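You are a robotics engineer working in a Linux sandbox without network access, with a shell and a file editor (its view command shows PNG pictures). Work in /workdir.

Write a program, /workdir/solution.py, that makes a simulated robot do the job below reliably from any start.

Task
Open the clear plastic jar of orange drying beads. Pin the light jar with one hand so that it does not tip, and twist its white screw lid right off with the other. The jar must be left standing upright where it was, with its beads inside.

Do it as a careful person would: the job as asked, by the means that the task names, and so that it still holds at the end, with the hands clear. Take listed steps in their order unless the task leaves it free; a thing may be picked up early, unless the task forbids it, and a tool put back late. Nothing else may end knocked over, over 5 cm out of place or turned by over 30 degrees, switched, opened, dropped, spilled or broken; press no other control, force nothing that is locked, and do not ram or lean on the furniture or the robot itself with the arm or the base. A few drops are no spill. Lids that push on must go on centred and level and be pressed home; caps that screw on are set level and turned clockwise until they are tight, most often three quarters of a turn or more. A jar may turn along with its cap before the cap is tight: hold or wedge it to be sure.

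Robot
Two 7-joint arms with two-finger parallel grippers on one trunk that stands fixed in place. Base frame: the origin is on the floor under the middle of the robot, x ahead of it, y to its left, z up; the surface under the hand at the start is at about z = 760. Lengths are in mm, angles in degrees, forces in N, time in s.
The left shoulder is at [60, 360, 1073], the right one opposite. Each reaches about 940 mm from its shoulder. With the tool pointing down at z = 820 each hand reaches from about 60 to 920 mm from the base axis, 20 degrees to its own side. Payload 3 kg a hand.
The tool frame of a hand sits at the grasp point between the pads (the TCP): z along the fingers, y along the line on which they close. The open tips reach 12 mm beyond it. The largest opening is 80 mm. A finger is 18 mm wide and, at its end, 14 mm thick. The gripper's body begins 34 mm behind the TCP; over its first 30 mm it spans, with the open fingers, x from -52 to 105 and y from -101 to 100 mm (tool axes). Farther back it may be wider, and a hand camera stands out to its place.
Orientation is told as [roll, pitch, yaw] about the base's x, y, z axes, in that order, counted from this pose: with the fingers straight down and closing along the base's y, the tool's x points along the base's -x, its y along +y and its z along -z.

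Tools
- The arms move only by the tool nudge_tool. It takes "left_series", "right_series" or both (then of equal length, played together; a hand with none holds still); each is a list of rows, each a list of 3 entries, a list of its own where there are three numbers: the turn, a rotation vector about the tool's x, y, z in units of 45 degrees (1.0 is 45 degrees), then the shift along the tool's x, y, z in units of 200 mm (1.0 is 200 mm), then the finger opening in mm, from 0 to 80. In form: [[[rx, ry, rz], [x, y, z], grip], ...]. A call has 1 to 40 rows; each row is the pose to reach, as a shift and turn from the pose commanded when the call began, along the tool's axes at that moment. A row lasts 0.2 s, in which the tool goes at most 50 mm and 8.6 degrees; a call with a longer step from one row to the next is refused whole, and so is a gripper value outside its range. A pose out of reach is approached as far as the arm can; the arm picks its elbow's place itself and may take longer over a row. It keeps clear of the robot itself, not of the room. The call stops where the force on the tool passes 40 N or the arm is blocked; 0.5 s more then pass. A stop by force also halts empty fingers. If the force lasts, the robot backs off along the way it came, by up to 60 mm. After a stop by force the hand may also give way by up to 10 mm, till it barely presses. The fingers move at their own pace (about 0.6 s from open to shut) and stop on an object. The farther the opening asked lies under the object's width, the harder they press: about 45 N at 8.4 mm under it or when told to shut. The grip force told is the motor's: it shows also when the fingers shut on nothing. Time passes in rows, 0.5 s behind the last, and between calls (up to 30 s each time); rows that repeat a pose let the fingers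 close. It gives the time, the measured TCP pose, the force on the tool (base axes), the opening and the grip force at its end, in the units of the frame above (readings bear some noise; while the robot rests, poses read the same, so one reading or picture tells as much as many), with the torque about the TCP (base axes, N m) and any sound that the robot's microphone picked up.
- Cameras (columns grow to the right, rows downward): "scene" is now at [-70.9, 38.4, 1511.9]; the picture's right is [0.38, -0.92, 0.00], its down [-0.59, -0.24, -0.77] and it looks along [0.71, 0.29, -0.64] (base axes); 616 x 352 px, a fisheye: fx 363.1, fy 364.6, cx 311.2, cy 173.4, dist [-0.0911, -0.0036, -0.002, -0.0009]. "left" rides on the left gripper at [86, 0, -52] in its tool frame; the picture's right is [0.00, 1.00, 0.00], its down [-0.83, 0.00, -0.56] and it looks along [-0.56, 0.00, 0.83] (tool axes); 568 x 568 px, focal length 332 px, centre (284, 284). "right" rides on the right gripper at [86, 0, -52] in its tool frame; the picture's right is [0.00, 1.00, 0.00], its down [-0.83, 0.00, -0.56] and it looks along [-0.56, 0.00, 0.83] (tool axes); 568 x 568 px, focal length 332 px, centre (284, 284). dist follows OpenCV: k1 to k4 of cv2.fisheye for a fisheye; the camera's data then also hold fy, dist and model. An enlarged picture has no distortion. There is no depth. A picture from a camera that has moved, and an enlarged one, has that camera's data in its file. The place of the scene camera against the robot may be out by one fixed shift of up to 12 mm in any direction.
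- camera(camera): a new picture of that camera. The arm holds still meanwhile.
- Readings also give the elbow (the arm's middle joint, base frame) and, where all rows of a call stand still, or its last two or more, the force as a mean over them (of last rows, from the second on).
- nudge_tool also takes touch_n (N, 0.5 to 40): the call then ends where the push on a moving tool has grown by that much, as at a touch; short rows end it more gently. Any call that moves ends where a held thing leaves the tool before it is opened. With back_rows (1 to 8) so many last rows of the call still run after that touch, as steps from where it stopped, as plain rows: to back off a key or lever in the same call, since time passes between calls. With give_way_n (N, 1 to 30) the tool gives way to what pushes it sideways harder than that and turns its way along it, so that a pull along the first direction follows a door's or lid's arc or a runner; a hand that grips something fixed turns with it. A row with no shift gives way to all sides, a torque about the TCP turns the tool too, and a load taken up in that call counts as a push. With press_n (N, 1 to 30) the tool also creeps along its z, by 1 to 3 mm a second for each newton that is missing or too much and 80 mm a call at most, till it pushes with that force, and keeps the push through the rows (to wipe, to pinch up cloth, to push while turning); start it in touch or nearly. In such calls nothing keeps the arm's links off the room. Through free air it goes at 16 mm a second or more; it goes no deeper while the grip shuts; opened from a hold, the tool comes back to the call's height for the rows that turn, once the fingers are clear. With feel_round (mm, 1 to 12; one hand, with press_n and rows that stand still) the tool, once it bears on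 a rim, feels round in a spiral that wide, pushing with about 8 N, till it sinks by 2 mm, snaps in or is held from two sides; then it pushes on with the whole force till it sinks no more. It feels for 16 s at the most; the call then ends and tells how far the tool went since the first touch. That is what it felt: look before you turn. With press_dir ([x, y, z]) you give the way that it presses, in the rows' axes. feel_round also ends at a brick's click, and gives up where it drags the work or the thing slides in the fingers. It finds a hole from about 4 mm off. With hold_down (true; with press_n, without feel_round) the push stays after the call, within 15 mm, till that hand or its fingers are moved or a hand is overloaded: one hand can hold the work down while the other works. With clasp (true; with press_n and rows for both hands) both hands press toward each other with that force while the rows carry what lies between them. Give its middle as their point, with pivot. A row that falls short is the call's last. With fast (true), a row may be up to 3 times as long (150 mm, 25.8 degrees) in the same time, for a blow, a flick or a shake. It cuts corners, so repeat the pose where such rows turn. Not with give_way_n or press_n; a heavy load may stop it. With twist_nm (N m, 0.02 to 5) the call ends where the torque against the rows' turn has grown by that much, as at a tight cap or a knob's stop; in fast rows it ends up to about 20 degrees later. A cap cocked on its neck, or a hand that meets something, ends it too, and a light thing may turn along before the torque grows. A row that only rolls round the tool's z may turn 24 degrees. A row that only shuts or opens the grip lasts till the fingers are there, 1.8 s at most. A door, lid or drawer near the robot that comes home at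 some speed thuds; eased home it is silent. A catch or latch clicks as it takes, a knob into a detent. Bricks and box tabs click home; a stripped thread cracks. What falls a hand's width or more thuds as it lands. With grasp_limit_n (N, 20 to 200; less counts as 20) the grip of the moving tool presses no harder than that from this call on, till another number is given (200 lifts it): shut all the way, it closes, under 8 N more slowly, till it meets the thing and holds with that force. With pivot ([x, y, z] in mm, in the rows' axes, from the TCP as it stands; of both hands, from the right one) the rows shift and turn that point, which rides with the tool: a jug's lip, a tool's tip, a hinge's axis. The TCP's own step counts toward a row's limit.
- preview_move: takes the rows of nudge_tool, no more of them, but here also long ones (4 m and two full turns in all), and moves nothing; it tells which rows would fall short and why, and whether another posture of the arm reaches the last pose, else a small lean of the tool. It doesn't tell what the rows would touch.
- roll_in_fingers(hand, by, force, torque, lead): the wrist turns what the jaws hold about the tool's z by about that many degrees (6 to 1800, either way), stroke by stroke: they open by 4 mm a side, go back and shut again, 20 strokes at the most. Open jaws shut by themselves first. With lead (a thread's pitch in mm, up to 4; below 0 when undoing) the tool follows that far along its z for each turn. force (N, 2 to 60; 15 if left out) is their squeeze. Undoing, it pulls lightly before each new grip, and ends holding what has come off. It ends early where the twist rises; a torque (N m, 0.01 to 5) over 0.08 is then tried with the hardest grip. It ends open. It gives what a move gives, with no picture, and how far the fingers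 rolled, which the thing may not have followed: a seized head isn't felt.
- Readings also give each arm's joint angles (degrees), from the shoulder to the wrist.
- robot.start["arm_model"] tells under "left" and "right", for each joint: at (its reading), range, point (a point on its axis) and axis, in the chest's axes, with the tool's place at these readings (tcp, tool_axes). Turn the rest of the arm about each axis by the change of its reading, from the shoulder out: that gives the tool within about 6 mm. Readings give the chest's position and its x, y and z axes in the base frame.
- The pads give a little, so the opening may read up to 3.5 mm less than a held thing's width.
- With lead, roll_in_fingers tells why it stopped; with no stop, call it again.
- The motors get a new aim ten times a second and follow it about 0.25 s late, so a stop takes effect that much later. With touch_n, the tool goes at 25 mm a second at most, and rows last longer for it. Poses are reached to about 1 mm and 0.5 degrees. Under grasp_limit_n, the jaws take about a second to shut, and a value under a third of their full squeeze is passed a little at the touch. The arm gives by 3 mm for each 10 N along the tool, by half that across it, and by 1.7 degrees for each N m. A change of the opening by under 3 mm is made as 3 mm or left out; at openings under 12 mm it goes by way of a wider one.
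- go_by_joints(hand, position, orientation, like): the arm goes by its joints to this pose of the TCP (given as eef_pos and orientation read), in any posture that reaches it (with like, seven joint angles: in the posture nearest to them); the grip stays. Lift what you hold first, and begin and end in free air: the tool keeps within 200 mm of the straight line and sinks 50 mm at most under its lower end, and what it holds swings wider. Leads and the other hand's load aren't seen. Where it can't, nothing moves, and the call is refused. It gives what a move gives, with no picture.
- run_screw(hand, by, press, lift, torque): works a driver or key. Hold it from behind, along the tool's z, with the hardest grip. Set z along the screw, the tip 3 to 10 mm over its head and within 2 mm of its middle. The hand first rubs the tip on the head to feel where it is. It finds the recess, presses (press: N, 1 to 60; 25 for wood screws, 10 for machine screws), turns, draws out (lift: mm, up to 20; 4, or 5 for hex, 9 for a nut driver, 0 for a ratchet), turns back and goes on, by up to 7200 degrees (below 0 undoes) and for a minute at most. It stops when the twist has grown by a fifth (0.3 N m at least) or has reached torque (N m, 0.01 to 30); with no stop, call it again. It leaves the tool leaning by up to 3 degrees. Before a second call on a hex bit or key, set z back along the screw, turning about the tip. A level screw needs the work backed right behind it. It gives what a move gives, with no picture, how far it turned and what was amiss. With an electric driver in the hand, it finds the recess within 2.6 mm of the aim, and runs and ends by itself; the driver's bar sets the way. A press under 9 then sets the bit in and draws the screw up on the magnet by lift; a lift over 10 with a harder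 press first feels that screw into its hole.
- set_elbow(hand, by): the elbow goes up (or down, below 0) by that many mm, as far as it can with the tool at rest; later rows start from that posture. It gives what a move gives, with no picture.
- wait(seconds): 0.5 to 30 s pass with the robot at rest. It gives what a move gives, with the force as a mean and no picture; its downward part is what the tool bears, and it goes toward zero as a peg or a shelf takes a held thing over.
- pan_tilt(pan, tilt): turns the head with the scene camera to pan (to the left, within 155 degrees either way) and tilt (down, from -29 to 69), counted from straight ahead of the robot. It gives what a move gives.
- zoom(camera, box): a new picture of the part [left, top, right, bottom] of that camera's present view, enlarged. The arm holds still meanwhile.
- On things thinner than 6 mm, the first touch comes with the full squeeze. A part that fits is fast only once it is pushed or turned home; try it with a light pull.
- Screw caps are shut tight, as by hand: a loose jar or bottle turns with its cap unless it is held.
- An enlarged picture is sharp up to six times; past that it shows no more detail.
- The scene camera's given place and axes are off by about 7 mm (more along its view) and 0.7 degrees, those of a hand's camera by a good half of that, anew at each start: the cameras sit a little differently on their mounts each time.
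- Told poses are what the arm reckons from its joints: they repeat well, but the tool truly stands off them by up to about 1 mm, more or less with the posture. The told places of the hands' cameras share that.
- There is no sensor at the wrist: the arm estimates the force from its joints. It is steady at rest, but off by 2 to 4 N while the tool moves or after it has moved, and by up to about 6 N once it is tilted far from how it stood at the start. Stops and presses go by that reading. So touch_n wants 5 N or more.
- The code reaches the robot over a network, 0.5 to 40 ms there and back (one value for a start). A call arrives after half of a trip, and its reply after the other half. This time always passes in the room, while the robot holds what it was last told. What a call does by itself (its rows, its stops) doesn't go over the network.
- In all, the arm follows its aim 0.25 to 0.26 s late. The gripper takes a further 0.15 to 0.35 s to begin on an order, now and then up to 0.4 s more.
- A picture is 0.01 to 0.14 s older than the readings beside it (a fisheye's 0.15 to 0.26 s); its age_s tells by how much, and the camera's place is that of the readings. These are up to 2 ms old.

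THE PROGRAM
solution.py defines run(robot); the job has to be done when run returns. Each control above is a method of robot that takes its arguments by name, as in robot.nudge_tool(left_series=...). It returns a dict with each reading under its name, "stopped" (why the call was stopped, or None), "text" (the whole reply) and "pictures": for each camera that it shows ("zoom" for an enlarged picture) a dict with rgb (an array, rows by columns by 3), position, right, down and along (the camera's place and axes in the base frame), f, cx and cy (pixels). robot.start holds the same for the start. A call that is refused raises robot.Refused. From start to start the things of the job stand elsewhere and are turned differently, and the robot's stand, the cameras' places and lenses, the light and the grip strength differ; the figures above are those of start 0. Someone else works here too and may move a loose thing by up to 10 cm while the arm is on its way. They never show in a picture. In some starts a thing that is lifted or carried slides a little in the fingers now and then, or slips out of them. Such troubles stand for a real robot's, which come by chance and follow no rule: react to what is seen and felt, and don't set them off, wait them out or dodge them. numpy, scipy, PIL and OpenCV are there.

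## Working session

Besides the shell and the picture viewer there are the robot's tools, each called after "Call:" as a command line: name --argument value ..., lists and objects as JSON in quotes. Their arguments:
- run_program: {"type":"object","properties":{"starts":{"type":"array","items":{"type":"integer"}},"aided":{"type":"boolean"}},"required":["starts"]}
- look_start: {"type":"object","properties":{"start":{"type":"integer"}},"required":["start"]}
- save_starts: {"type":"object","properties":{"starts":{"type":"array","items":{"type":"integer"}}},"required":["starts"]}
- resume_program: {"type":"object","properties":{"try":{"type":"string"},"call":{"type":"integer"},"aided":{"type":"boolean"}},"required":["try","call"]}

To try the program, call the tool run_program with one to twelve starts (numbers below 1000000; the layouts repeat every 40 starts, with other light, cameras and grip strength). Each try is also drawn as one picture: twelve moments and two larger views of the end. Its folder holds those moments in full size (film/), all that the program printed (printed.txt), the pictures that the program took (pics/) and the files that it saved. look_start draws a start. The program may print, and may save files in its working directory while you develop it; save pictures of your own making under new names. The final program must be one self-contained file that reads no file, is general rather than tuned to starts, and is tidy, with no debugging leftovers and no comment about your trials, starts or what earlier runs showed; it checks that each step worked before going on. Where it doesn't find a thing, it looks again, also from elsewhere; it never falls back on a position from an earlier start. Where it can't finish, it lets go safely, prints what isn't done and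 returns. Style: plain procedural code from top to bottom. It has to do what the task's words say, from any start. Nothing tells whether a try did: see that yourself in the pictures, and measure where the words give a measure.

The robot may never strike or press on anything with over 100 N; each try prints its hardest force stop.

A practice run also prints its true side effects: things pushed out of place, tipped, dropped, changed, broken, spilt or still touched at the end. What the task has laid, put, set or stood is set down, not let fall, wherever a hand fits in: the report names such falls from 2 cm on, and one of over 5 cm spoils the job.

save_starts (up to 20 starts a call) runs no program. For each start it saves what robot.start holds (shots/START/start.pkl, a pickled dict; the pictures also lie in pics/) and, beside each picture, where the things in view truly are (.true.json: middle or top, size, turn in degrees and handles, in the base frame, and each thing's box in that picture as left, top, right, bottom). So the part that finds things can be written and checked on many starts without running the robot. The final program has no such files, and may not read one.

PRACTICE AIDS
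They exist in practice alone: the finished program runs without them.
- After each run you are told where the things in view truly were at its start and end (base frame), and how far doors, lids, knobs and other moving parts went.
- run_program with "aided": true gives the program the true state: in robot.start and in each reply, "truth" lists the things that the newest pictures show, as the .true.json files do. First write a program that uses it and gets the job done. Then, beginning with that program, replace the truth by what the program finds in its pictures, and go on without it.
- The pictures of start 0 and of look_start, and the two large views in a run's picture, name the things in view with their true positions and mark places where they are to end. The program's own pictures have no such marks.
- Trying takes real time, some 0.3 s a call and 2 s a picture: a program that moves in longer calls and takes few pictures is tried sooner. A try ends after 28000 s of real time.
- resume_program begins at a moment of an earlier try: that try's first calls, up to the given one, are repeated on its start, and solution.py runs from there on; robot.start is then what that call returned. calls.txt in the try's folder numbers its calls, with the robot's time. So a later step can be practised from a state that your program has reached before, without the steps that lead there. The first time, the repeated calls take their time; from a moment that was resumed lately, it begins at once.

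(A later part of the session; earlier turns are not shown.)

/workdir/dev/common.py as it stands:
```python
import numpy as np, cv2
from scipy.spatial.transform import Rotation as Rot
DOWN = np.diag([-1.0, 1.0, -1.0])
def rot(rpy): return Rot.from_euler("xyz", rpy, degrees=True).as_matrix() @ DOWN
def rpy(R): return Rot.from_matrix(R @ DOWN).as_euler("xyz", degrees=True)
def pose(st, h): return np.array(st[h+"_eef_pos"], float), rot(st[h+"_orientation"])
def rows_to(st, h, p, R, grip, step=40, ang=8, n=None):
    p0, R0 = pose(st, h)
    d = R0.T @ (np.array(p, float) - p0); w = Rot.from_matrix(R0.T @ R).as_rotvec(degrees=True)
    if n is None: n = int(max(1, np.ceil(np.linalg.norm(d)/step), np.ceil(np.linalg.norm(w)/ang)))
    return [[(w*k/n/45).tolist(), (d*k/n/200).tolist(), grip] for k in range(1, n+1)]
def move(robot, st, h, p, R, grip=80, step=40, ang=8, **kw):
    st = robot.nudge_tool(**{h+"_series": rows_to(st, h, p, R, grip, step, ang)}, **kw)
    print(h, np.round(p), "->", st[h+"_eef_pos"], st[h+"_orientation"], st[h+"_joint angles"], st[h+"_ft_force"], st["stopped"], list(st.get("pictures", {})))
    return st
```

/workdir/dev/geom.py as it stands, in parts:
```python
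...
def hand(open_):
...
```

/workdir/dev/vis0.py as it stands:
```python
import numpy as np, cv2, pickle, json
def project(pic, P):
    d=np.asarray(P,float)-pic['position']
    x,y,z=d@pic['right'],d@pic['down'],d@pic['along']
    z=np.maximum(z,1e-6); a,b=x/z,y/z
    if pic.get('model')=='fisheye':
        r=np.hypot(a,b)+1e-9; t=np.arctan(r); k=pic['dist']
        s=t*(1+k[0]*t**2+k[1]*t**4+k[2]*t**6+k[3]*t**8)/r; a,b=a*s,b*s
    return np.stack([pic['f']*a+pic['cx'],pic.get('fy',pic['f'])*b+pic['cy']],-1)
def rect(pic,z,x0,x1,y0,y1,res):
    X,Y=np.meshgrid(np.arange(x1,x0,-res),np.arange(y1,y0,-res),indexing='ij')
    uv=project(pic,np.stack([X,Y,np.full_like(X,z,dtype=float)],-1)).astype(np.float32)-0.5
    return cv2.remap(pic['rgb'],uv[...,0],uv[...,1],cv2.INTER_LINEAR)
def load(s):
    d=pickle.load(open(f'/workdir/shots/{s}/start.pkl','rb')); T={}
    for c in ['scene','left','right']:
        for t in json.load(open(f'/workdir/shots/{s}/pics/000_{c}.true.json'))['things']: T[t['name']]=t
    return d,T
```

View /tmp/a.png

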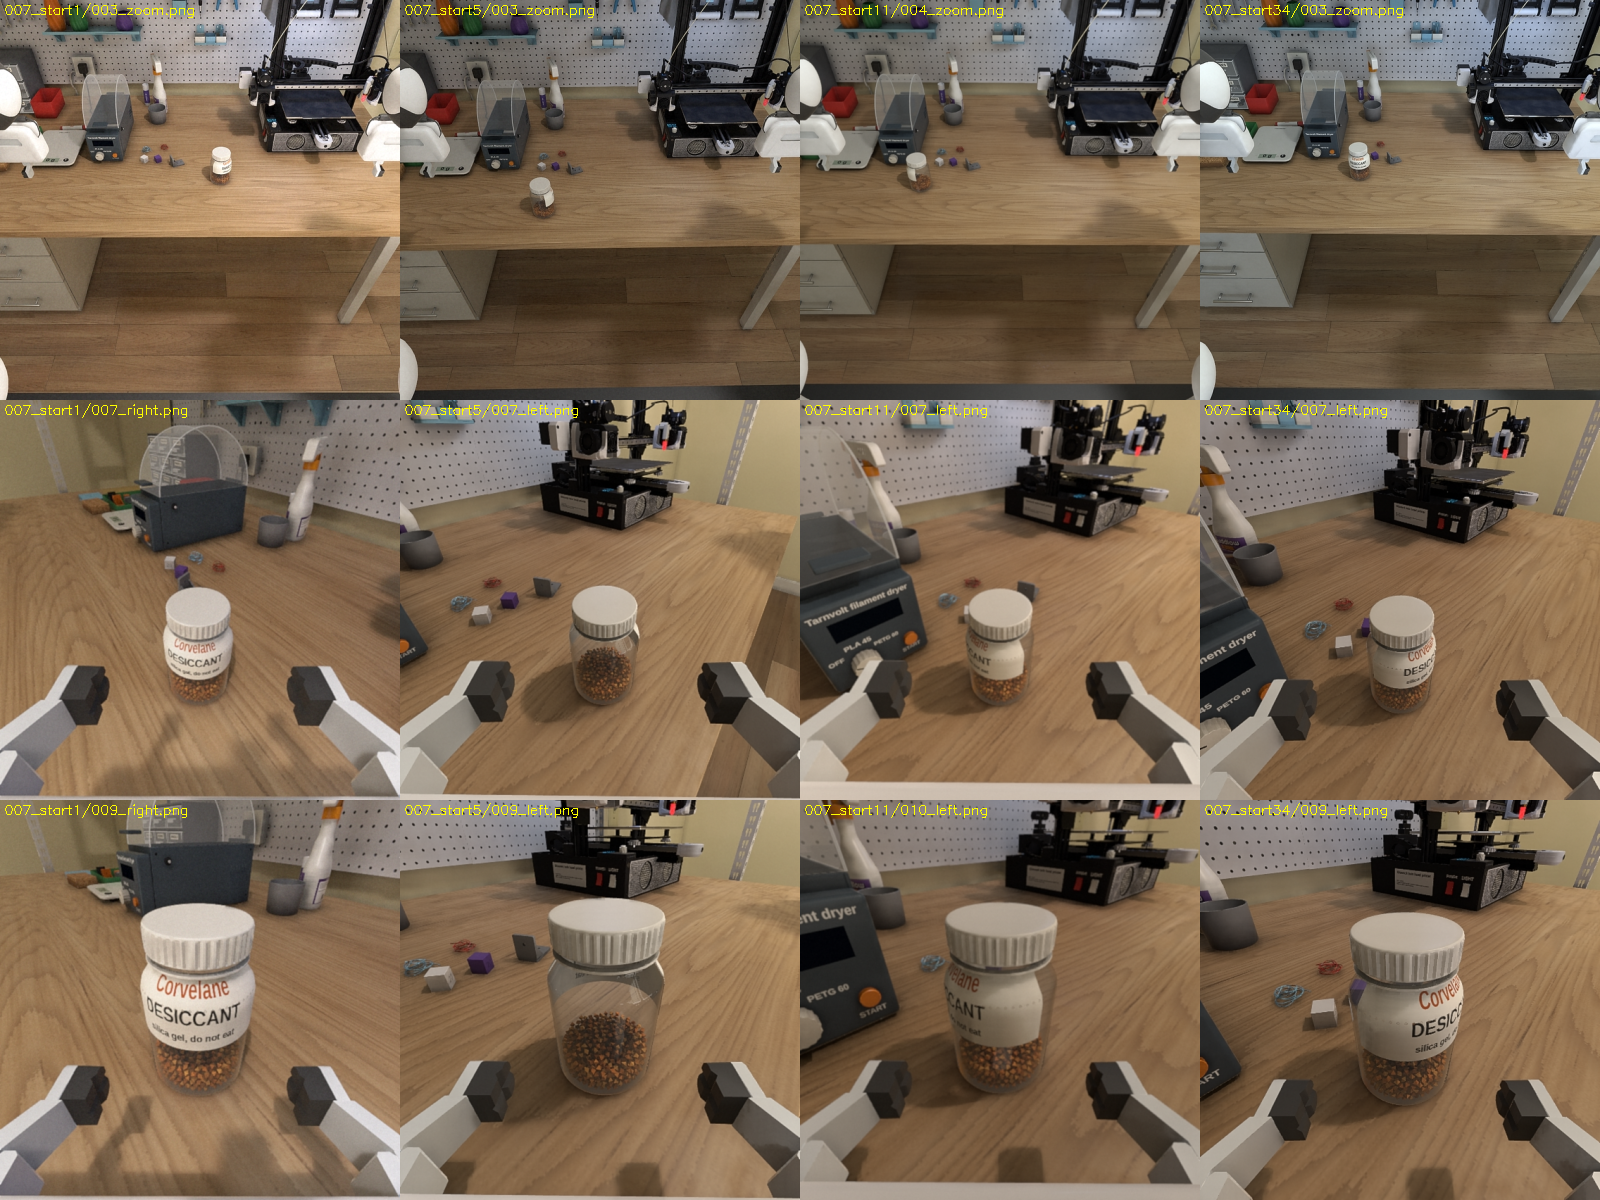

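```bash
cd /workdir/dev; cat > percep.py <<'E'
import numpy as np, cv2
from scipy import ndimage
from common import *
TABLE_Z=760.0; LID_TOP=111.0; LID_RADIUS=28.4
def project(picture, points):
    d = points - picture["position"]
    depth = np.maximum(d @ picture["along"], 1.0)
    u = picture["f"] * (d @ picture["right"]) / depth + picture["cx"] - 0.5
    v = picture["f"] * (d @ picture["down"]) / depth + picture["cy"] - 0.5
    return u, v

def log_colours(picture, blur):
    return np.log(cv2.GaussianBlur(picture["rgb"].astype(np.float32), (0, 0), blur) + 12.0)

def sample(image, picture, points):
    u, v = project(picture, points)
    maps = [m.astype(np.float32).reshape(len(m), -1) for m in (u, v)]
    values = cv2.remap(image, *maps, cv2.INTER_LINEAR, borderValue=(np.nan,) * 3)
    return values.reshape(u.shape + image.shape[2:])

def grid(*axes):
    return np.stack(np.meshgrid(*axes, indexing="ij"), axis=-1)

SEAMS = [([9, 48.9, -5], [9, 48.9, 8]), ([8, 48.0, -6], [-7.5, 48.0, -6])]
def mount_error(picture, tcp, axes, seams=None, full=False):
    seam = np.vstack([np.linspace(a, b, 10) for a, b in (seams or SEAMS)])
    seam = np.vstack([seam, seam * [1, -1, 1]])
    outward = np.sign(seam) * [0, 0.6, 0]
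    grey = log_colours(picture, 0.8).mean(axis=2)
    best = np.zeros(3)
    for reach, step in ((10, 0.8), (1.2, 0.2)):
        steps = np.arange(-reach, reach + step / 2, step)
        shifts = (best + grid(steps, steps, steps)).reshape(-1, 1, 3)
        finger = sample(grey, picture, tcp + (seam + outward - shifts) @ axes.T)
        pad = sample(grey, picture, tcp + (seam - outward - shifts) @ axes.T)
        score = np.nan_to_num(np.tanh(finger - pad)).mean(axis=1)
        best = shifts[score.argmax(), 0]
    return (best, score.max()) if full else best

RING = np.array([[np.cos(a), np.sin(a), 0] for a in np.linspace(0, 2 * np.pi, 48, endpoint=False)])
def fit_lid(picture, guess):
    colours = log_colours(picture, 0.8)
    centre = np.array(guess, float)
    for reach, depth, step, gap in ((5, 12, 1.0, 1.2), (1.5, 3, 0.25, 0.5)):
        ray = centre - picture["position"]
        ray /= np.linalg.norm(ray)
        steps = np.arange(-reach, reach + step / 2, step)
        offsets = grid(steps, steps, np.arange(-depth, depth + step, 2 * step)).reshape(-1, 3)
        centres = (centre + offsets @ np.array([[1, 0, 0], [0, 1, 0], ray]))[:, None]
        inner = sample(colours, picture, centres + (LID_RADIUS - gap) * RING)
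        outer = sample(colours, picture, centres + (LID_RADIUS + gap) * RING)
        score = np.nan_to_num(np.tanh(np.linalg.norm(inner - outer, axis=-1) / 0.5)).mean(axis=1)
        centre = centres[score.argmax(), 0]
    return centre, score.max()
E
cat > t1.py <<'E'
from percep import *
from vis0 import load
import pickle,glob,time
np.set_printoptions(suppress=True,precision=2,linewidth=200)
ts=[];errs=[]
items=[]
for s in range(40):
    d,T=load(s)
    for h in ('left','right'): items.append((f'{s}{h}',d['pictures'][h],d,h,np.array(T['lid']['centre'][:2])))
for f in sorted(glob.glob('/workdir/runs/007*/data.pkl')):
    o=pickle.load(open(f,'rb')); h=o['hand']
    for k in ('look','near'): items.append((f[14:-9]+k,o[k]['pictures'][h],o[k+'_st'],h,o['jar']))
t0=time.time()
for name,pic,st,h,xy in items:
    p,R=pose(st,h); t,sc=mount_error(pic,p,R,full=True); ts.append(np.r_[t,sc])
    c=np.r_[xy,871.]
    u,v=project(pic,c)
    if 60<u<508 and 40<v<350:
        raw,_=fit_lid(pic,c)
        pic2=dict(pic,position=pic['position']+R@t)
        e,q=fit_lid(pic2,c+[2,-2,0])
        ray=c-pic2['position']; ep=pic2['position']+(e-pic2['position'])*(871-pic2['position'][2])/(e-pic2['position'])[2]
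        print(name,'t',t,round(sc,2),'raw',raw-c,'cal',e-c,'onplane',(ep-c)[:2],round(q,2),round(np.linalg.norm(ray)))
ts=np.array(ts); print(ts[:80].mean(0),ts[:80].std(0),ts[:,3].min(),np.abs(ts).max(0),(time.time()-t0)/len(items))
E
python3 t1.py
```

```text
3left t [-1.2  0.8 -1. ] 0.74 raw [-6.45  2.13  1.5 ] cal [-5.06  2.72  2.39] onplane [-2.8   0.53] 0.53 370
8right t [ 3.2  2.4 -1.2] 0.75 raw [ 1.23 -5.73  0.36] cal [-2.77 -4.24  2.47] onplane [-1.02 -2.5 ] 0.3 370
15left t [-5.6 -1.8  0.2] 0.76 raw [-10.11   5.93   9.11] cal [-4.8   4.46  9.14] onplane [ 4.31 -3.28] 0.41 472
20right t [-0.4 -3.8 -5.4] 0.7 raw [-2.97 -2.35 -2.7 ] cal [-2.5  -6.13  2.73] onplane [-0.52 -4.02] 0.25 426
38right t [ 1.4 -0.2  6.4] 0.75 raw [-8.3  -8.98  7.87] cal [-1.58 -2.94  4.71] onplane [2.5  0.28] 0.27 389
39left t [-3.6 -4.4  2.2] 0.75 raw [-6.89  7.19  4.87] cal [-3.04  2.62  2.26] onplane [-0.79  1.3 ] 0.35 390
39right t [-2.4  3.4 -1.8] 0.75 raw [-6.27 -8.84  4.67] cal [-4.05 -5.8   6.81] onplane [ 0.96 -0.44] 0.4 315
007_start1look t [-1.8  1.4 -1.8] 0.74 raw [-3.44 -1.28  4.92] cal [-3.42 -3.64  3.34] onplane [-1.09  0.06] 0.56 210
007_start1near t [-2.   1.4 -1.6] 0.74 raw [-2.49 -0.62  2.79] cal [-2.14 -2.61  0.88] onplane [-0.59 -0.19] 0.6 128
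007_start11look t [-2.   0.4 -5.4] 0.71 raw [ 1.13 -2.28  3.78] cal [-3.03  1.43  2.1 ] onplane [-1.06 -0.47] 0.55 213
007_start11near t [-2.  0. -5.] 0.72 raw [ 1.45 -1.9   2.18] cal [-2.04  1.25  0.41] onplane [-1.05  0.28] 0.49 130
007_start34look t [ 1.8 -2.8  1.2] 0.75 raw [-4.04  0.99 -1.59] cal [-1.25  1.81  0.3 ] onplane [-1.03  1.53] 0.64 209
007_start34near t [ 1.8 -3.   0.8] 0.75 raw [ 0.18 -3.79 -3.43] cal [-0.34  0.02 -0.67] onplane [-1.51  1.51] 0.57 125
007_start5look t [-6.2 -2.2 -1.2] 0.71 raw [-8.43  6.86  3.07] cal [-2.46  1.04  1.19] onplane [-1.53 -0.23] 0.6 207
007_start5near t [-6.2 -2.4 -1.6] 0.7 raw [-5.19  1.98  0.63] cal [-1.5   1.25  0.  ] onplane [-1.5   1.25] 0.57 125
[-0.79  0.14 -0.34  0.74] [3.16 2.79 3.45 0.02] 0.6444265246391296 [9.4  7.4  8.4  0.78] 0.07196808403188532
```

```bash
cd /workdir/dev; sed -i 's/LID_RADIUS=28.4/LID_RADIUS=28.75/; s/((10, 0.8), (1.2, 0.2))/((12, 0.8), (1.2, 0.2))/' percep.py; cat >> percep.py <<'E'

CELL = 2.0
XS, YS = np.arange(400, 1000, CELL), np.arange(-440, 440, CELL)
def overhead(picture, colours, height):
    return sample(colours, picture, grid(XS, YS, [height])[:, :, 0])

def table_colour(picture, colours):
    return np.nanmedian(overhead(picture, colours, TABLE_Z)[(XS > 560) & (XS < 800)], axis=(0, 1))

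def bead_share(picture, colours, wood, xy):
    toward = np.append(picture["position"][:2] - xy, 0)
    toward /= np.linalg.norm(toward)
    across = np.cross(toward, [0, 0, 1])
    offsets = grid(np.linspace(-18, 18, 25), np.linspace(6, 22, 12))
    points = np.append(xy, TABLE_Z) + 24 * toward + offsets[..., :1] * across + offsets[..., 1:] * [0, 0, 1]
    seen = sample(colours, picture, points) - wood
    return np.mean(seen[..., 0] - seen[..., 1] > 0.06), np.nanstd(seen.mean(-1)), np.nanmean(seen,axis=(0,1))

def white_discs(picture, height):
    colours = log_colours(picture, 0.8)
    wood = table_colour(picture, colours)
    view = overhead(picture, colours, height) - wood
    seen = np.isfinite(view[..., 0])
    view = np.nan_to_num(view)
    pale = np.clip((view[..., 2] - view[..., 0]) / 0.25, 0, 1) * np.clip((view[..., 2] + 0.2) / 0.3, 0, 1)
    reach = int((LID_RADIUS - 5) / CELL)
    disc = cv2.getStructuringElement(cv2.MORPH_ELLIPSE, (2 * reach + 1,) * 2).astype(np.float32)
    disc /= disc.sum()
    mean = cv2.filter2D(view, -1, disc)
    spread = np.sqrt(np.maximum(cv2.filter2D(view ** 2, -1, disc) - mean ** 2, 0).sum(axis=2))
    rim = np.zeros(seen.shape)
    for direction in RING[::2, :2]:
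        inner, outer = (np.roll(view, np.round(-r * direction / CELL).astype(int), axis=(0, 1))
                        for r in (LID_RADIUS - 3.5, LID_RADIUS + 3.5))
        rim += np.tanh(np.linalg.norm(inner - outer, axis=2) / 0.4) / len(RING[::2])
    score = rim * cv2.filter2D(pale, -1, disc) ** 2 * np.exp(-(spread / 0.25) ** 2)
    peaks = np.argwhere((score == ndimage.maximum_filter(score, 15)) & (score > 0.1))
    peaks = sorted(peaks, key=lambda ij: -score[tuple(ij)])
    return [(np.array([XS[i], YS[j]]), score[i, j], bead_share(picture, colours, wood, np.array([XS[i], YS[j]]))) for i, j in peaks]
E
cat > t2.py <<'E'
from percep import *
from vis0 import load
import vis0,pickle,glob,time,warnings
warnings.simplefilter('ignore')
np.set_printoptions(suppress=True,precision=2,linewidth=200)
def undist(pic):
    f=420.;u,v=np.meshgrid(np.arange(800)+.5,np.arange(500)+.5)
    P=pic['position']+pic['along']+((u-400)/f)[...,None]*pic['right']+((v-250)/f)[...,None]*pic['down']
    uv=vis0.project(pic,P).astype(np.float32)-.5
    return dict(rgb=cv2.remap(pic['rgb'],uv[...,0],uv[...,1],cv2.INTER_CUBIC),position=pic['position'],right=pic['right'],down=pic['down'],along=pic['along'],f=f,cx=400,cy=250)
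items=[]
for s in range(40):
    d,T=load(s); items.append((f'{s}scene',undist(d['pictures']['scene']),np.array(T['lid']['centre'][:2])))
for f in sorted(glob.glob('/workdir/runs/007*/data.pkl')):
    o=pickle.load(open(f,'rb')); h=o['hand']
    items.append((f[14:-9]+'zoom',o['scene']['pictures']['zoom'],o['jar']))
    for k in ('look','near'): items.append((f[14:-9]+k,o[k]['pictures'][h],o['jar']))
for name,pic,xy in items:
    t0=time.time(); c=white_discs(pic,871.)
    print(name,' | '.join(f"{'OK' if np.linalg.norm(p-xy)<35 else 'xx'} {p-xy} {s:.2f} b{b[0]:.2f} {b[1]:.2f}" for p,s,b in c[:3]))
print(time.time()-t0)
E
python3 t2.py
```

```text
0scene OK [13. -4.] 0.74 b0.99 0.04 | xx [-185.  410.] 0.65 b0.00 0.02 | xx [413. 412.] 0.59 b0.00 0.52
1scene OK [ 2. -4.] 0.72 b0.99 0.07 | xx [158. 428.] 0.55 b0.00 0.01 | xx [-80.  -4.] 0.52 b0.00 0.02
2scene xx [180. 363.] 0.64 b0.00 0.52 | OK [20.  5.] 0.63 b0.69 0.06 | xx [210. 383.] 0.59 b0.00 0.59
3scene OK [28.  5.] 0.54 b0.46 0.08 | xx [280. 397.] 0.50 b0.00 0.10 | xx [356. 381.] 0.48 b0.00 0.66
4scene OK [-5.  6.] 0.77 b0.85 0.08 | xx [ 181. -338.] 0.48 b0.00 0.02 | xx [181. 400.] 0.43 b0.00 0.35
5scene OK [10.  3.] 0.69 b0.72 0.05 | xx [224. 249.] 0.66 b0.00 0.17 | xx [192. 249.] 0.58 b0.00 0.03
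6scene 
7scene OK [-5.  5.] 0.73 b0.96 0.06 | xx [305. 461.] 0.51 b0.00 0.08 | xx [369. 461.] 0.49 b0.00 0.74
8scene xx [227. 422.] 0.56 b0.00 0.06 | OK [ 7. 10.] 0.53 b0.83 0.07 | xx [171. 396.] 0.50 b0.00 0.03
9scene OK [-31.  -5.] 0.72 b0.60 0.09 | xx [129. 153.] 0.54 b0.00 0.05 | xx [-395.  425.] 0.48 b0.00 0.02
10scene xx [45.  6.] 0.71 b0.88 0.08 | xx [185. 246.] 0.60 b0.00 0.22 | xx [ -29. -224.] 0.55 b0.00 0.04
11scene xx [ 199. -324.] 0.64 b0.00 0.01 | xx [-61. -16.] 0.10 b0.00 0.02
12scene OK [10.  6.] 0.73 b0.98 0.05 | xx [-380.  472.] 0.52 b0.00 0.02 | xx [-10. 490.] 0.51 b0.00 0.02
13scene OK [10. 18.] 0.73 b0.68 0.08 | xx [ 274. -392.] 0.48 b0.00 0.49 | xx [244. 258.] 0.47 b0.00 0.07
14scene OK [3. 7.] 0.70 b0.91 0.07 | xx [ 41. 231.] 0.55 b0.00 0.01 | xx [ 283. -357.] 0.47 b0.00 0.09
15scene OK [  8. -11.] 0.72 b0.60 0.12 | xx [156. 381.] 0.62 b0.00 0.26 | xx [ 214. -457.] 0.49 b0.00 0.01
16scene OK [  5. -18.] 0.61 b0.61 0.10 | xx [ 375. -252.] 0.53 b0.00 0.15 | xx [ 125. -174.] 0.49 b0.00 0.04
17scene OK [7. 4.] 0.69 b1.00 0.05 | xx [243. 448.] 0.51 b0.00 0.04 | xx [155. 290.] 0.46 b0.62 0.06
18scene OK [-3. -2.] 0.69 b0.04 0.07 | xx [-203.  430.] 0.44 b0.00 0.01 | xx [-203.  402.] 0.40 b0.00 0.00
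19scene OK [ 10. -24.] 0.46 b0.01 0.10 | xx [242. 252.] 0.41 b0.00 0.14 | xx [238. 324.] 0.39 b0.00 0.23
20scene OK [-20.  -6.] 0.66 b0.19 0.06 | xx [274. 330.] 0.57 b0.00 0.06 | xx [194. 296.] 0.52 b0.00 0.22
21scene OK [-19.  -7.] 0.78 b0.00 0.11 | xx [  7. 187.] 0.51 b0.00 0.02 | xx [ 15. 227.] 0.31 b0.00 0.03
22scene OK [-10.  -5.] 0.81 b0.13 0.06 | xx [118. 391.] 0.52 b0.00 0.03 | xx [158. 353.] 0.39 b0.00 0.03
23scene OK [ 2. -1.] 0.75 b0.94 0.06 | xx [284. 453.] 0.63 b0.00 0.62 | xx [ 356. -399.] 0.59 b0.00 0.30
24scene xx [ 88. 160.] 0.62 b0.00 0.01 | xx [206. 384.] 0.55 b0.00 0.10 | xx [ 86. 374.] 0.51 b0.00 0.04
25scene OK [-2. -8.] 0.72 b0.06 0.08 | xx [  96. -218.] 0.64 b0.00 0.08 | xx [-60. 434.] 0.55 b0.00 0.04
26scene OK [18. 15.] 0.70 b0.41 0.16 | xx [-356.  307.] 0.47 b0.00 0.03 | xx [110. 365.] 0.47 b0.00 0.06
27scene OK [ 9. -1.] 0.73 b1.00 0.03 | xx [155. 559.] 0.55 b0.00 0.31 | xx [109.  69.] 0.51 b0.00 0.03
28scene OK [ 3. -2.] 0.73 b0.73 0.08 | xx [ 179. -394.] 0.62 b0.00 0.29 | xx [  89. -394.] 0.56 b0.00 0.19
29scene OK [ 17. -16.] 0.79 b0.98 0.05 | xx [341. 328.] 0.59 b0.00 0.32 | xx [287. 398.] 0.45 b0.00 0.23
30scene OK [20.  5.] 0.72 b0.87 0.07 | xx [  60. -295.] 0.51 b0.00 nan | xx [220. 187.] 0.49 b0.10 0.24
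31scene OK [17.  9.] 0.77 b0.61 0.06 | xx [393. 327.] 0.60 b0.00 0.63 | xx [427. 327.] 0.58 b0.00 0.68
32scene xx [27. 27.] 0.75 b0.96 0.04 | xx [167. 289.] 0.63 b0.00 0.19 | xx [  15. -247.] 0.56 b0.00 0.06
33scene OK [20. 12.] 0.74 b0.57 0.09 | xx [276. 186.] 0.54 b0.00 0.01 | xx [ 276. -380.] 0.52 b0.00 0.01
34scene OK [ 12. -12.] 0.70 b0.73 0.08 | xx [  -8. -248.] 0.50 b0.00 0.02 | xx [ 154. -416.] 0.49 b0.00 0.02
35scene xx [ 325. -261.] 0.48 b0.00 0.53 | xx [ 233. -201.] 0.48 b0.00 0.01 | OK [-1.  5.] 0.47 b0.10 0.10
36scene OK [ 22. -14.] 0.76 b0.98 0.08 | xx [  -8. -218.] 0.53 b0.00 0.14 | xx [218. 456.] 0.50 b0.00 0.55
37scene OK [ 3. -1.] 0.81 b0.03 0.64 | xx [ 317. -449.] 0.51 b0.00 0.05 | xx [191. 397.] 0.49 b0.00 0.48
38scene OK [-18.  10.] 0.57 b0.14 0.06 | xx [340. 466.] 0.54 b0.00 0.48 | xx [340. 394.] 0.52 b0.00 0.61
39scene OK [26. -8.] 0.58 b0.04 0.08 | xx [188. 264.] 0.48 b0.00 0.11 | xx [394. 288.] 0.45 b0.00 0.28
007_start1zoom OK [ 0. -6.] 0.75 b0.99 0.10 | xx [100. 476.] 0.64 b0.00 0.17 | xx [ -8. 470.] 0.53 b0.00 0.02
007_start1look OK [-2.  4.] 0.87 b0.99 0.10 | xx [ 28. 320.] 0.56 b0.00 0.04 | xx [ 16. 490.] 0.32 b0.00 0.03
007_start1near OK [2. 8.] 0.81 b0.85 0.18 | xx [-26. 234.] 0.11 b0.00 0.03 | xx [102.  36.] 0.10 b0.00 0.17
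007_start11zoom OK [23. 12.] 0.75 b0.96 0.07 | xx [149. 186.] 0.66 b0.00 0.25 | xx [ 53. 180.] 0.61 b0.00 0.03
007_start11look OK [ 5. -4.] 0.89 b0.99 0.14 | xx [  81. -652.] 0.31 b0.00 0.06 | xx [  75. -608.] 0.16 b0.00 0.08
007_start11near OK [ 7. -8.] 0.88 b0.86 0.17 | xx [ 243. -212.] 0.40 b0.00 0.00 | xx [  83. -666.] 0.27 b0.00 0.04
007_start34zoom OK [ 14. -10.] 0.76 b0.94 0.07 | xx [ 98. 280.] 0.49 b0.00 0.27 | xx [110. 218.] 0.49 b0.00 0.11
007_start34look OK [-6.  4.] 0.94 b0.82 0.13 | xx [ -20. -566.] 0.15 b0.00 0.03 | xx [  46. -522.] 0.15 b0.00 0.04
007_start34near OK [-8.  4.] 0.93 b0.57 0.14 | xx [  44. -512.] 0.23 b0.00 0.06 | xx [ -20. -432.] 0.18 b0.00 0.04
007_start5zoom OK [ 0. -3.] 0.78 b0.94 0.08 | xx [210. 247.] 0.69 b0.00 0.20 | xx [100. 235.] 0.53 b0.00 0.02
007_start5look OK [ 2. -9.] 0.90 b0.99 0.15 | xx [ 184. -617.] 0.21 b0.00 0.04 | xx [ 172. -571.] 0.18 b0.00 0.09
007_start5near OK [ 18. -19.] 0.56 b0.56 0.16 | xx [ 318. -183.] 0.51 b0.00 0.02 | xx [318. -41.] 0.48 b0.41 0.19
0.08785390853881836
```

```bash
cd /workdir/dev; cat > t3.py <<'E'
from geom import *
Rh=rot([0,88,0]); H=hand(68)@Rh.T+np.array([0,0,821.])-5*Rh[:,2]; tree=cKDTree(H); print('lowest',H[:,2].min())
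for op in (80,72,57):
    print('opening',op)
    for phi in (0,20,30,45,55,58):
        R=rot([0,-32,phi]); print(phi,[int(tree.query(hand(op)@R.T+np.array([0,0,867.5+dz])-3*R[:,2])[0].min()) for dz in (0,3,10,18,25,35,45,60,80)])
R=rot([0,-32,0]); print('setdown lowest non-finger',(hand(57)@R.T+np.array([0,0,771.5])-3*R[:,2])[hand(57)[:,2]<-33][:,2].min())
E
python3 t3.py
```

```text
lowest 770.6719533400245
opening 80
0 [25, 28, 35, 43, 50, 46, 43, 44, 52]
20 [23, 26, 33, 41, 38, 33, 29, 30, 40]
30 [21, 24, 30, 35, 31, 26, 22, 23, 36]
45 [16, 19, 26, 24, 21, 16, 12, 13, 28]
55 [14, 17, 20, 17, 13, 8, 4, 7, 22]
58 [14, 17, 17, 14, 11, 6, 2, 5, 21]
opening 72
0 [25, 28, 35, 43, 48, 44, 41, 42, 50]
20 [23, 26, 33, 41, 37, 32, 28, 29, 40]
30 [22, 25, 31, 35, 31, 26, 22, 23, 35]
45 [17, 20, 27, 25, 21, 16, 12, 13, 28]
55 [15, 18, 20, 17, 14, 9, 4, 7, 23]
58 [15, 18, 17, 14, 12, 7, 2, 6, 22]
opening 57
0 [25, 28, 35, 43, 45, 41, 38, 38, 47]
20 [23, 26, 33, 40, 36, 31, 27, 28, 39]
30 [24, 27, 33, 34, 31, 26, 22, 23, 35]
45 [19, 22, 28, 25, 22, 17, 12, 14, 29]
55 [17, 20, 20, 17, 14, 11, 7, 10, 26]
58 [17, 19, 18, 14, 12, 10, 6, 9, 25]
setdown lowest non-finger 763.7718651379769
```

```bash
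cd /workdir; ls; ls dev runs; cat dev/common.py; cat dev/percep.py
```

```text
dev
pics
runs
shots
solution.py
start0
dev:
common.py
cond.py
cover.py
geom.py
kin.py
mont.py
percep.py
t1.py
t2.py
t3.py
vis0.py

runs:
002_start1
004_start0
005_start0
006_start0
007_start1
007_start11
007_start34
007_start5
import numpy as np, cv2
from scipy.spatial.transform import Rotation as Rot
DOWN = np.diag([-1.0, 1.0, -1.0])
def rot(rpy): return Rot.from_euler("xyz", rpy, degrees=True).as_matrix() @ DOWN
def rpy(R): return Rot.from_matrix(R @ DOWN).as_euler("xyz", degrees=True)
def pose(st, h): return np.array(st[h+"_eef_pos"], float), rot(st[h+"_orientation"])
def rows_to(st, h, p, R, grip, step=40, ang=8, n=None):
    p0, R0 = pose(st, h)
    d = R0.T @ (np.array(p, float) - p0); w = Rot.from_matrix(R0.T @ R).as_rotvec(degrees=True)
    if n is None: n = int(max(1, np.ceil(np.linalg.norm(d)/step), np.ceil(np.linalg.norm(w)/ang)))
    return [[(w*k/n/45).tolist(), (d*k/n/200).tolist(), grip] for k in range(1, n+1)]
def move(robot, st, h, p, R, grip=80, step=40, ang=8, **kw):
    st = robot.nudge_tool(**{h+"_series": rows_to(st, h, p, R, grip, step, ang)}, **kw)
    print(h, np.round(p), "->", st[h+"_eef_pos"], st[h+"_orientation"], st[h+"_joint angles"], st[h+"_ft_force"], st["stopped"], list(st.get("pictures", {})))
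    return st
import numpy as np, cv2
from scipy import ndimage
from common import *
TABLE_Z=760.0; LID_TOP=111.0; LID_RADIUS=28.75
def project(picture, points):
    d = points - picture["position"]
    depth = np.maximum(d @ picture["along"], 1.0)
    u = picture["f"] * (d @ picture["right"]) / depth + picture["cx"] - 0.5
    v = picture["f"] * (d @ picture["down"]) / depth + picture["cy"] - 0.5
    return u, v

def log_colours(picture, blur):
    return np.log(cv2.GaussianBlur(picture["rgb"].astype(np.float32), (0, 0), blur) + 12.0)

def sample(image, picture, points):
    u, v = project(picture, points)
    maps = [m.astype(np.float32).reshape(len(m), -1) for m in (u, v)]
    values = cv2.remap(image, *maps, cv2.INTER_LINEAR, borderValue=(np.nan,) * 3)
    return values.reshape(u.shape + image.shape[2:])

def grid(*axes):
    return np.stack(np.meshgrid(*axes, indexing="ij"), axis=-1)

SEAMS = [([9, 48.9, -5], [9, 48.9, 8]), ([8, 48.0, -6], [-7.5, 48.0, -6])]
def mount_error(picture, tcp, axes, seams=None, full=False):
    seam = np.vstack([np.linspace(a, b, 10) for a, b in (seams or SEAMS)])
    seam = np.vstack([seam, seam * [1, -1, 1]])
    outward = np.sign(seam) * [0, 0.6, 0]
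    grey = log_colours(picture, 0.8).mean(axis=2)
    best = np.zeros(3)
    for reach, step in ((12, 0.8), (1.2, 0.2)):
        steps = np.arange(-reach, reach + step / 2, step)
        shifts = (best + grid(steps, steps, steps)).reshape(-1, 1, 3)
        finger = sample(grey, picture, tcp + (seam + outward - shifts) @ axes.T)
        pad = sample(grey, picture, tcp + (seam - outward - shifts) @ axes.T)
        score = np.nan_to_num(np.tanh(finger - pad)).mean(axis=1)
        best = shifts[score.argmax(), 0]
    return (best, score.max()) if full else best

RING = np.array([[np.cos(a), np.sin(a), 0] for a in np.linspace(0, 2 * np.pi, 48, endpoint=False)])
def fit_lid(picture, guess):
    colours = log_colours(picture, 0.8)
    centre = np.array(guess, float)
    for reach, depth, step, gap in ((5, 12, 1.0, 1.2), (1.5, 3, 0.25, 0.5)):
        ray = centre - picture["position"]
        ray /= np.linalg.norm(ray)
        steps = np.arange(-reach, reach + step / 2, step)
        offsets = grid(steps, steps, np.arange(-depth, depth + step, 2 * step)).reshape(-1, 3)
        centres = (centre + offsets @ np.array([[1, 0, 0], [0, 1, 0], ray]))[:, None]
        inner = sample(colours, picture, centres + (LID_RADIUS - gap) * RING)
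        outer = sample(colours, picture, centres + (LID_RADIUS + gap) * RING)
        score = np.nan_to_num(np.tanh(np.linalg.norm(inner - outer, axis=-1) / 0.5)).mean(axis=1)
        centre = centres[score.argmax(), 0]
    return centre, score.max()

CELL = 2.0
XS, YS = np.arange(400, 1000, CELL), np.arange(-440, 440, CELL)
def overhead(picture, colours, height):
    return sample(colours, picture, grid(XS, YS, [height])[:, :, 0])

def table_colour(picture, colours):
    return np.nanmedian(overhead(picture, colours, TABLE_Z)[(XS > 560) & (XS < 800)], axis=(0, 1))

def bead_share(picture, colours, wood, xy):
    toward = np.append(picture["position"][:2] - xy, 0)
    toward /= np.linalg.norm(toward)
    across = np.cross(toward, [0, 0, 1])
    offsets = grid(np.linspace(-18, 18, 25), np.linspace(6, 22, 12))
    points = np.append(xy, TABLE_Z) + 24 * toward + offsets[..., :1] * across + offsets[..., 1:] * [0, 0, 1]
    seen = sample(colours, picture, points) - wood
    return np.mean(seen[..., 0] - seen[..., 1] > 0.06), np.nanstd(seen.mean(-1)), np.nanmean(seen,axis=(0,1))

def white_discs(picture, height):
    colours = log_colours(picture, 0.8)
    wood = table_colour(picture, colours)
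    view = overhead(picture, colours, height) - wood
    seen = np.isfinite(view[..., 0])
    view = np.nan_to_num(view)
    pale = np.clip((view[..., 2] - view[..., 0]) / 0.25, 0, 1) * np.clip((view[..., 2] + 0.2) / 0.3, 0, 1)
    reach = int((LID_RADIUS - 5) / CELL)
    disc = cv2.getStructuringElement(cv2.MORPH_ELLIPSE, (2 * reach + 1,) * 2).astype(np.float32)
    disc /= disc.sum()
    mean = cv2.filter2D(view, -1, disc)
    spread = np.sqrt(np.maximum(cv2.filter2D(view ** 2, -1, disc) - mean ** 2, 0).sum(axis=2))
    rim = np.zeros(seen.shape)
    for direction in RING[::2, :2]:
        inner, outer = (np.roll(view, np.round(-r * direction / CELL).astype(int), axis=(0, 1))
                        for r in (LID_RADIUS - 3.5, LID_RADIUS + 3.5))
        rim += np.tanh(np.linalg.norm(inner - outer, axis=2) / 0.4) / len(RING[::2])
    score = rim * cv2.filter2D(pale, -1, disc) ** 2 * np.exp(-(spread / 0.25) ** 2)
    peaks = np.argwhere((score == ndimage.maximum_filter(score, 15)) & (score > 0.1))
    peaks = sorted(peaks, key=lambda ij: -score[tuple(ij)])
    return [(np.array([XS[i], YS[j]]), score[i, j], bead_share(picture, colours, wood, np.array([XS[i], YS[j]]))) for i, j in peaks]
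```

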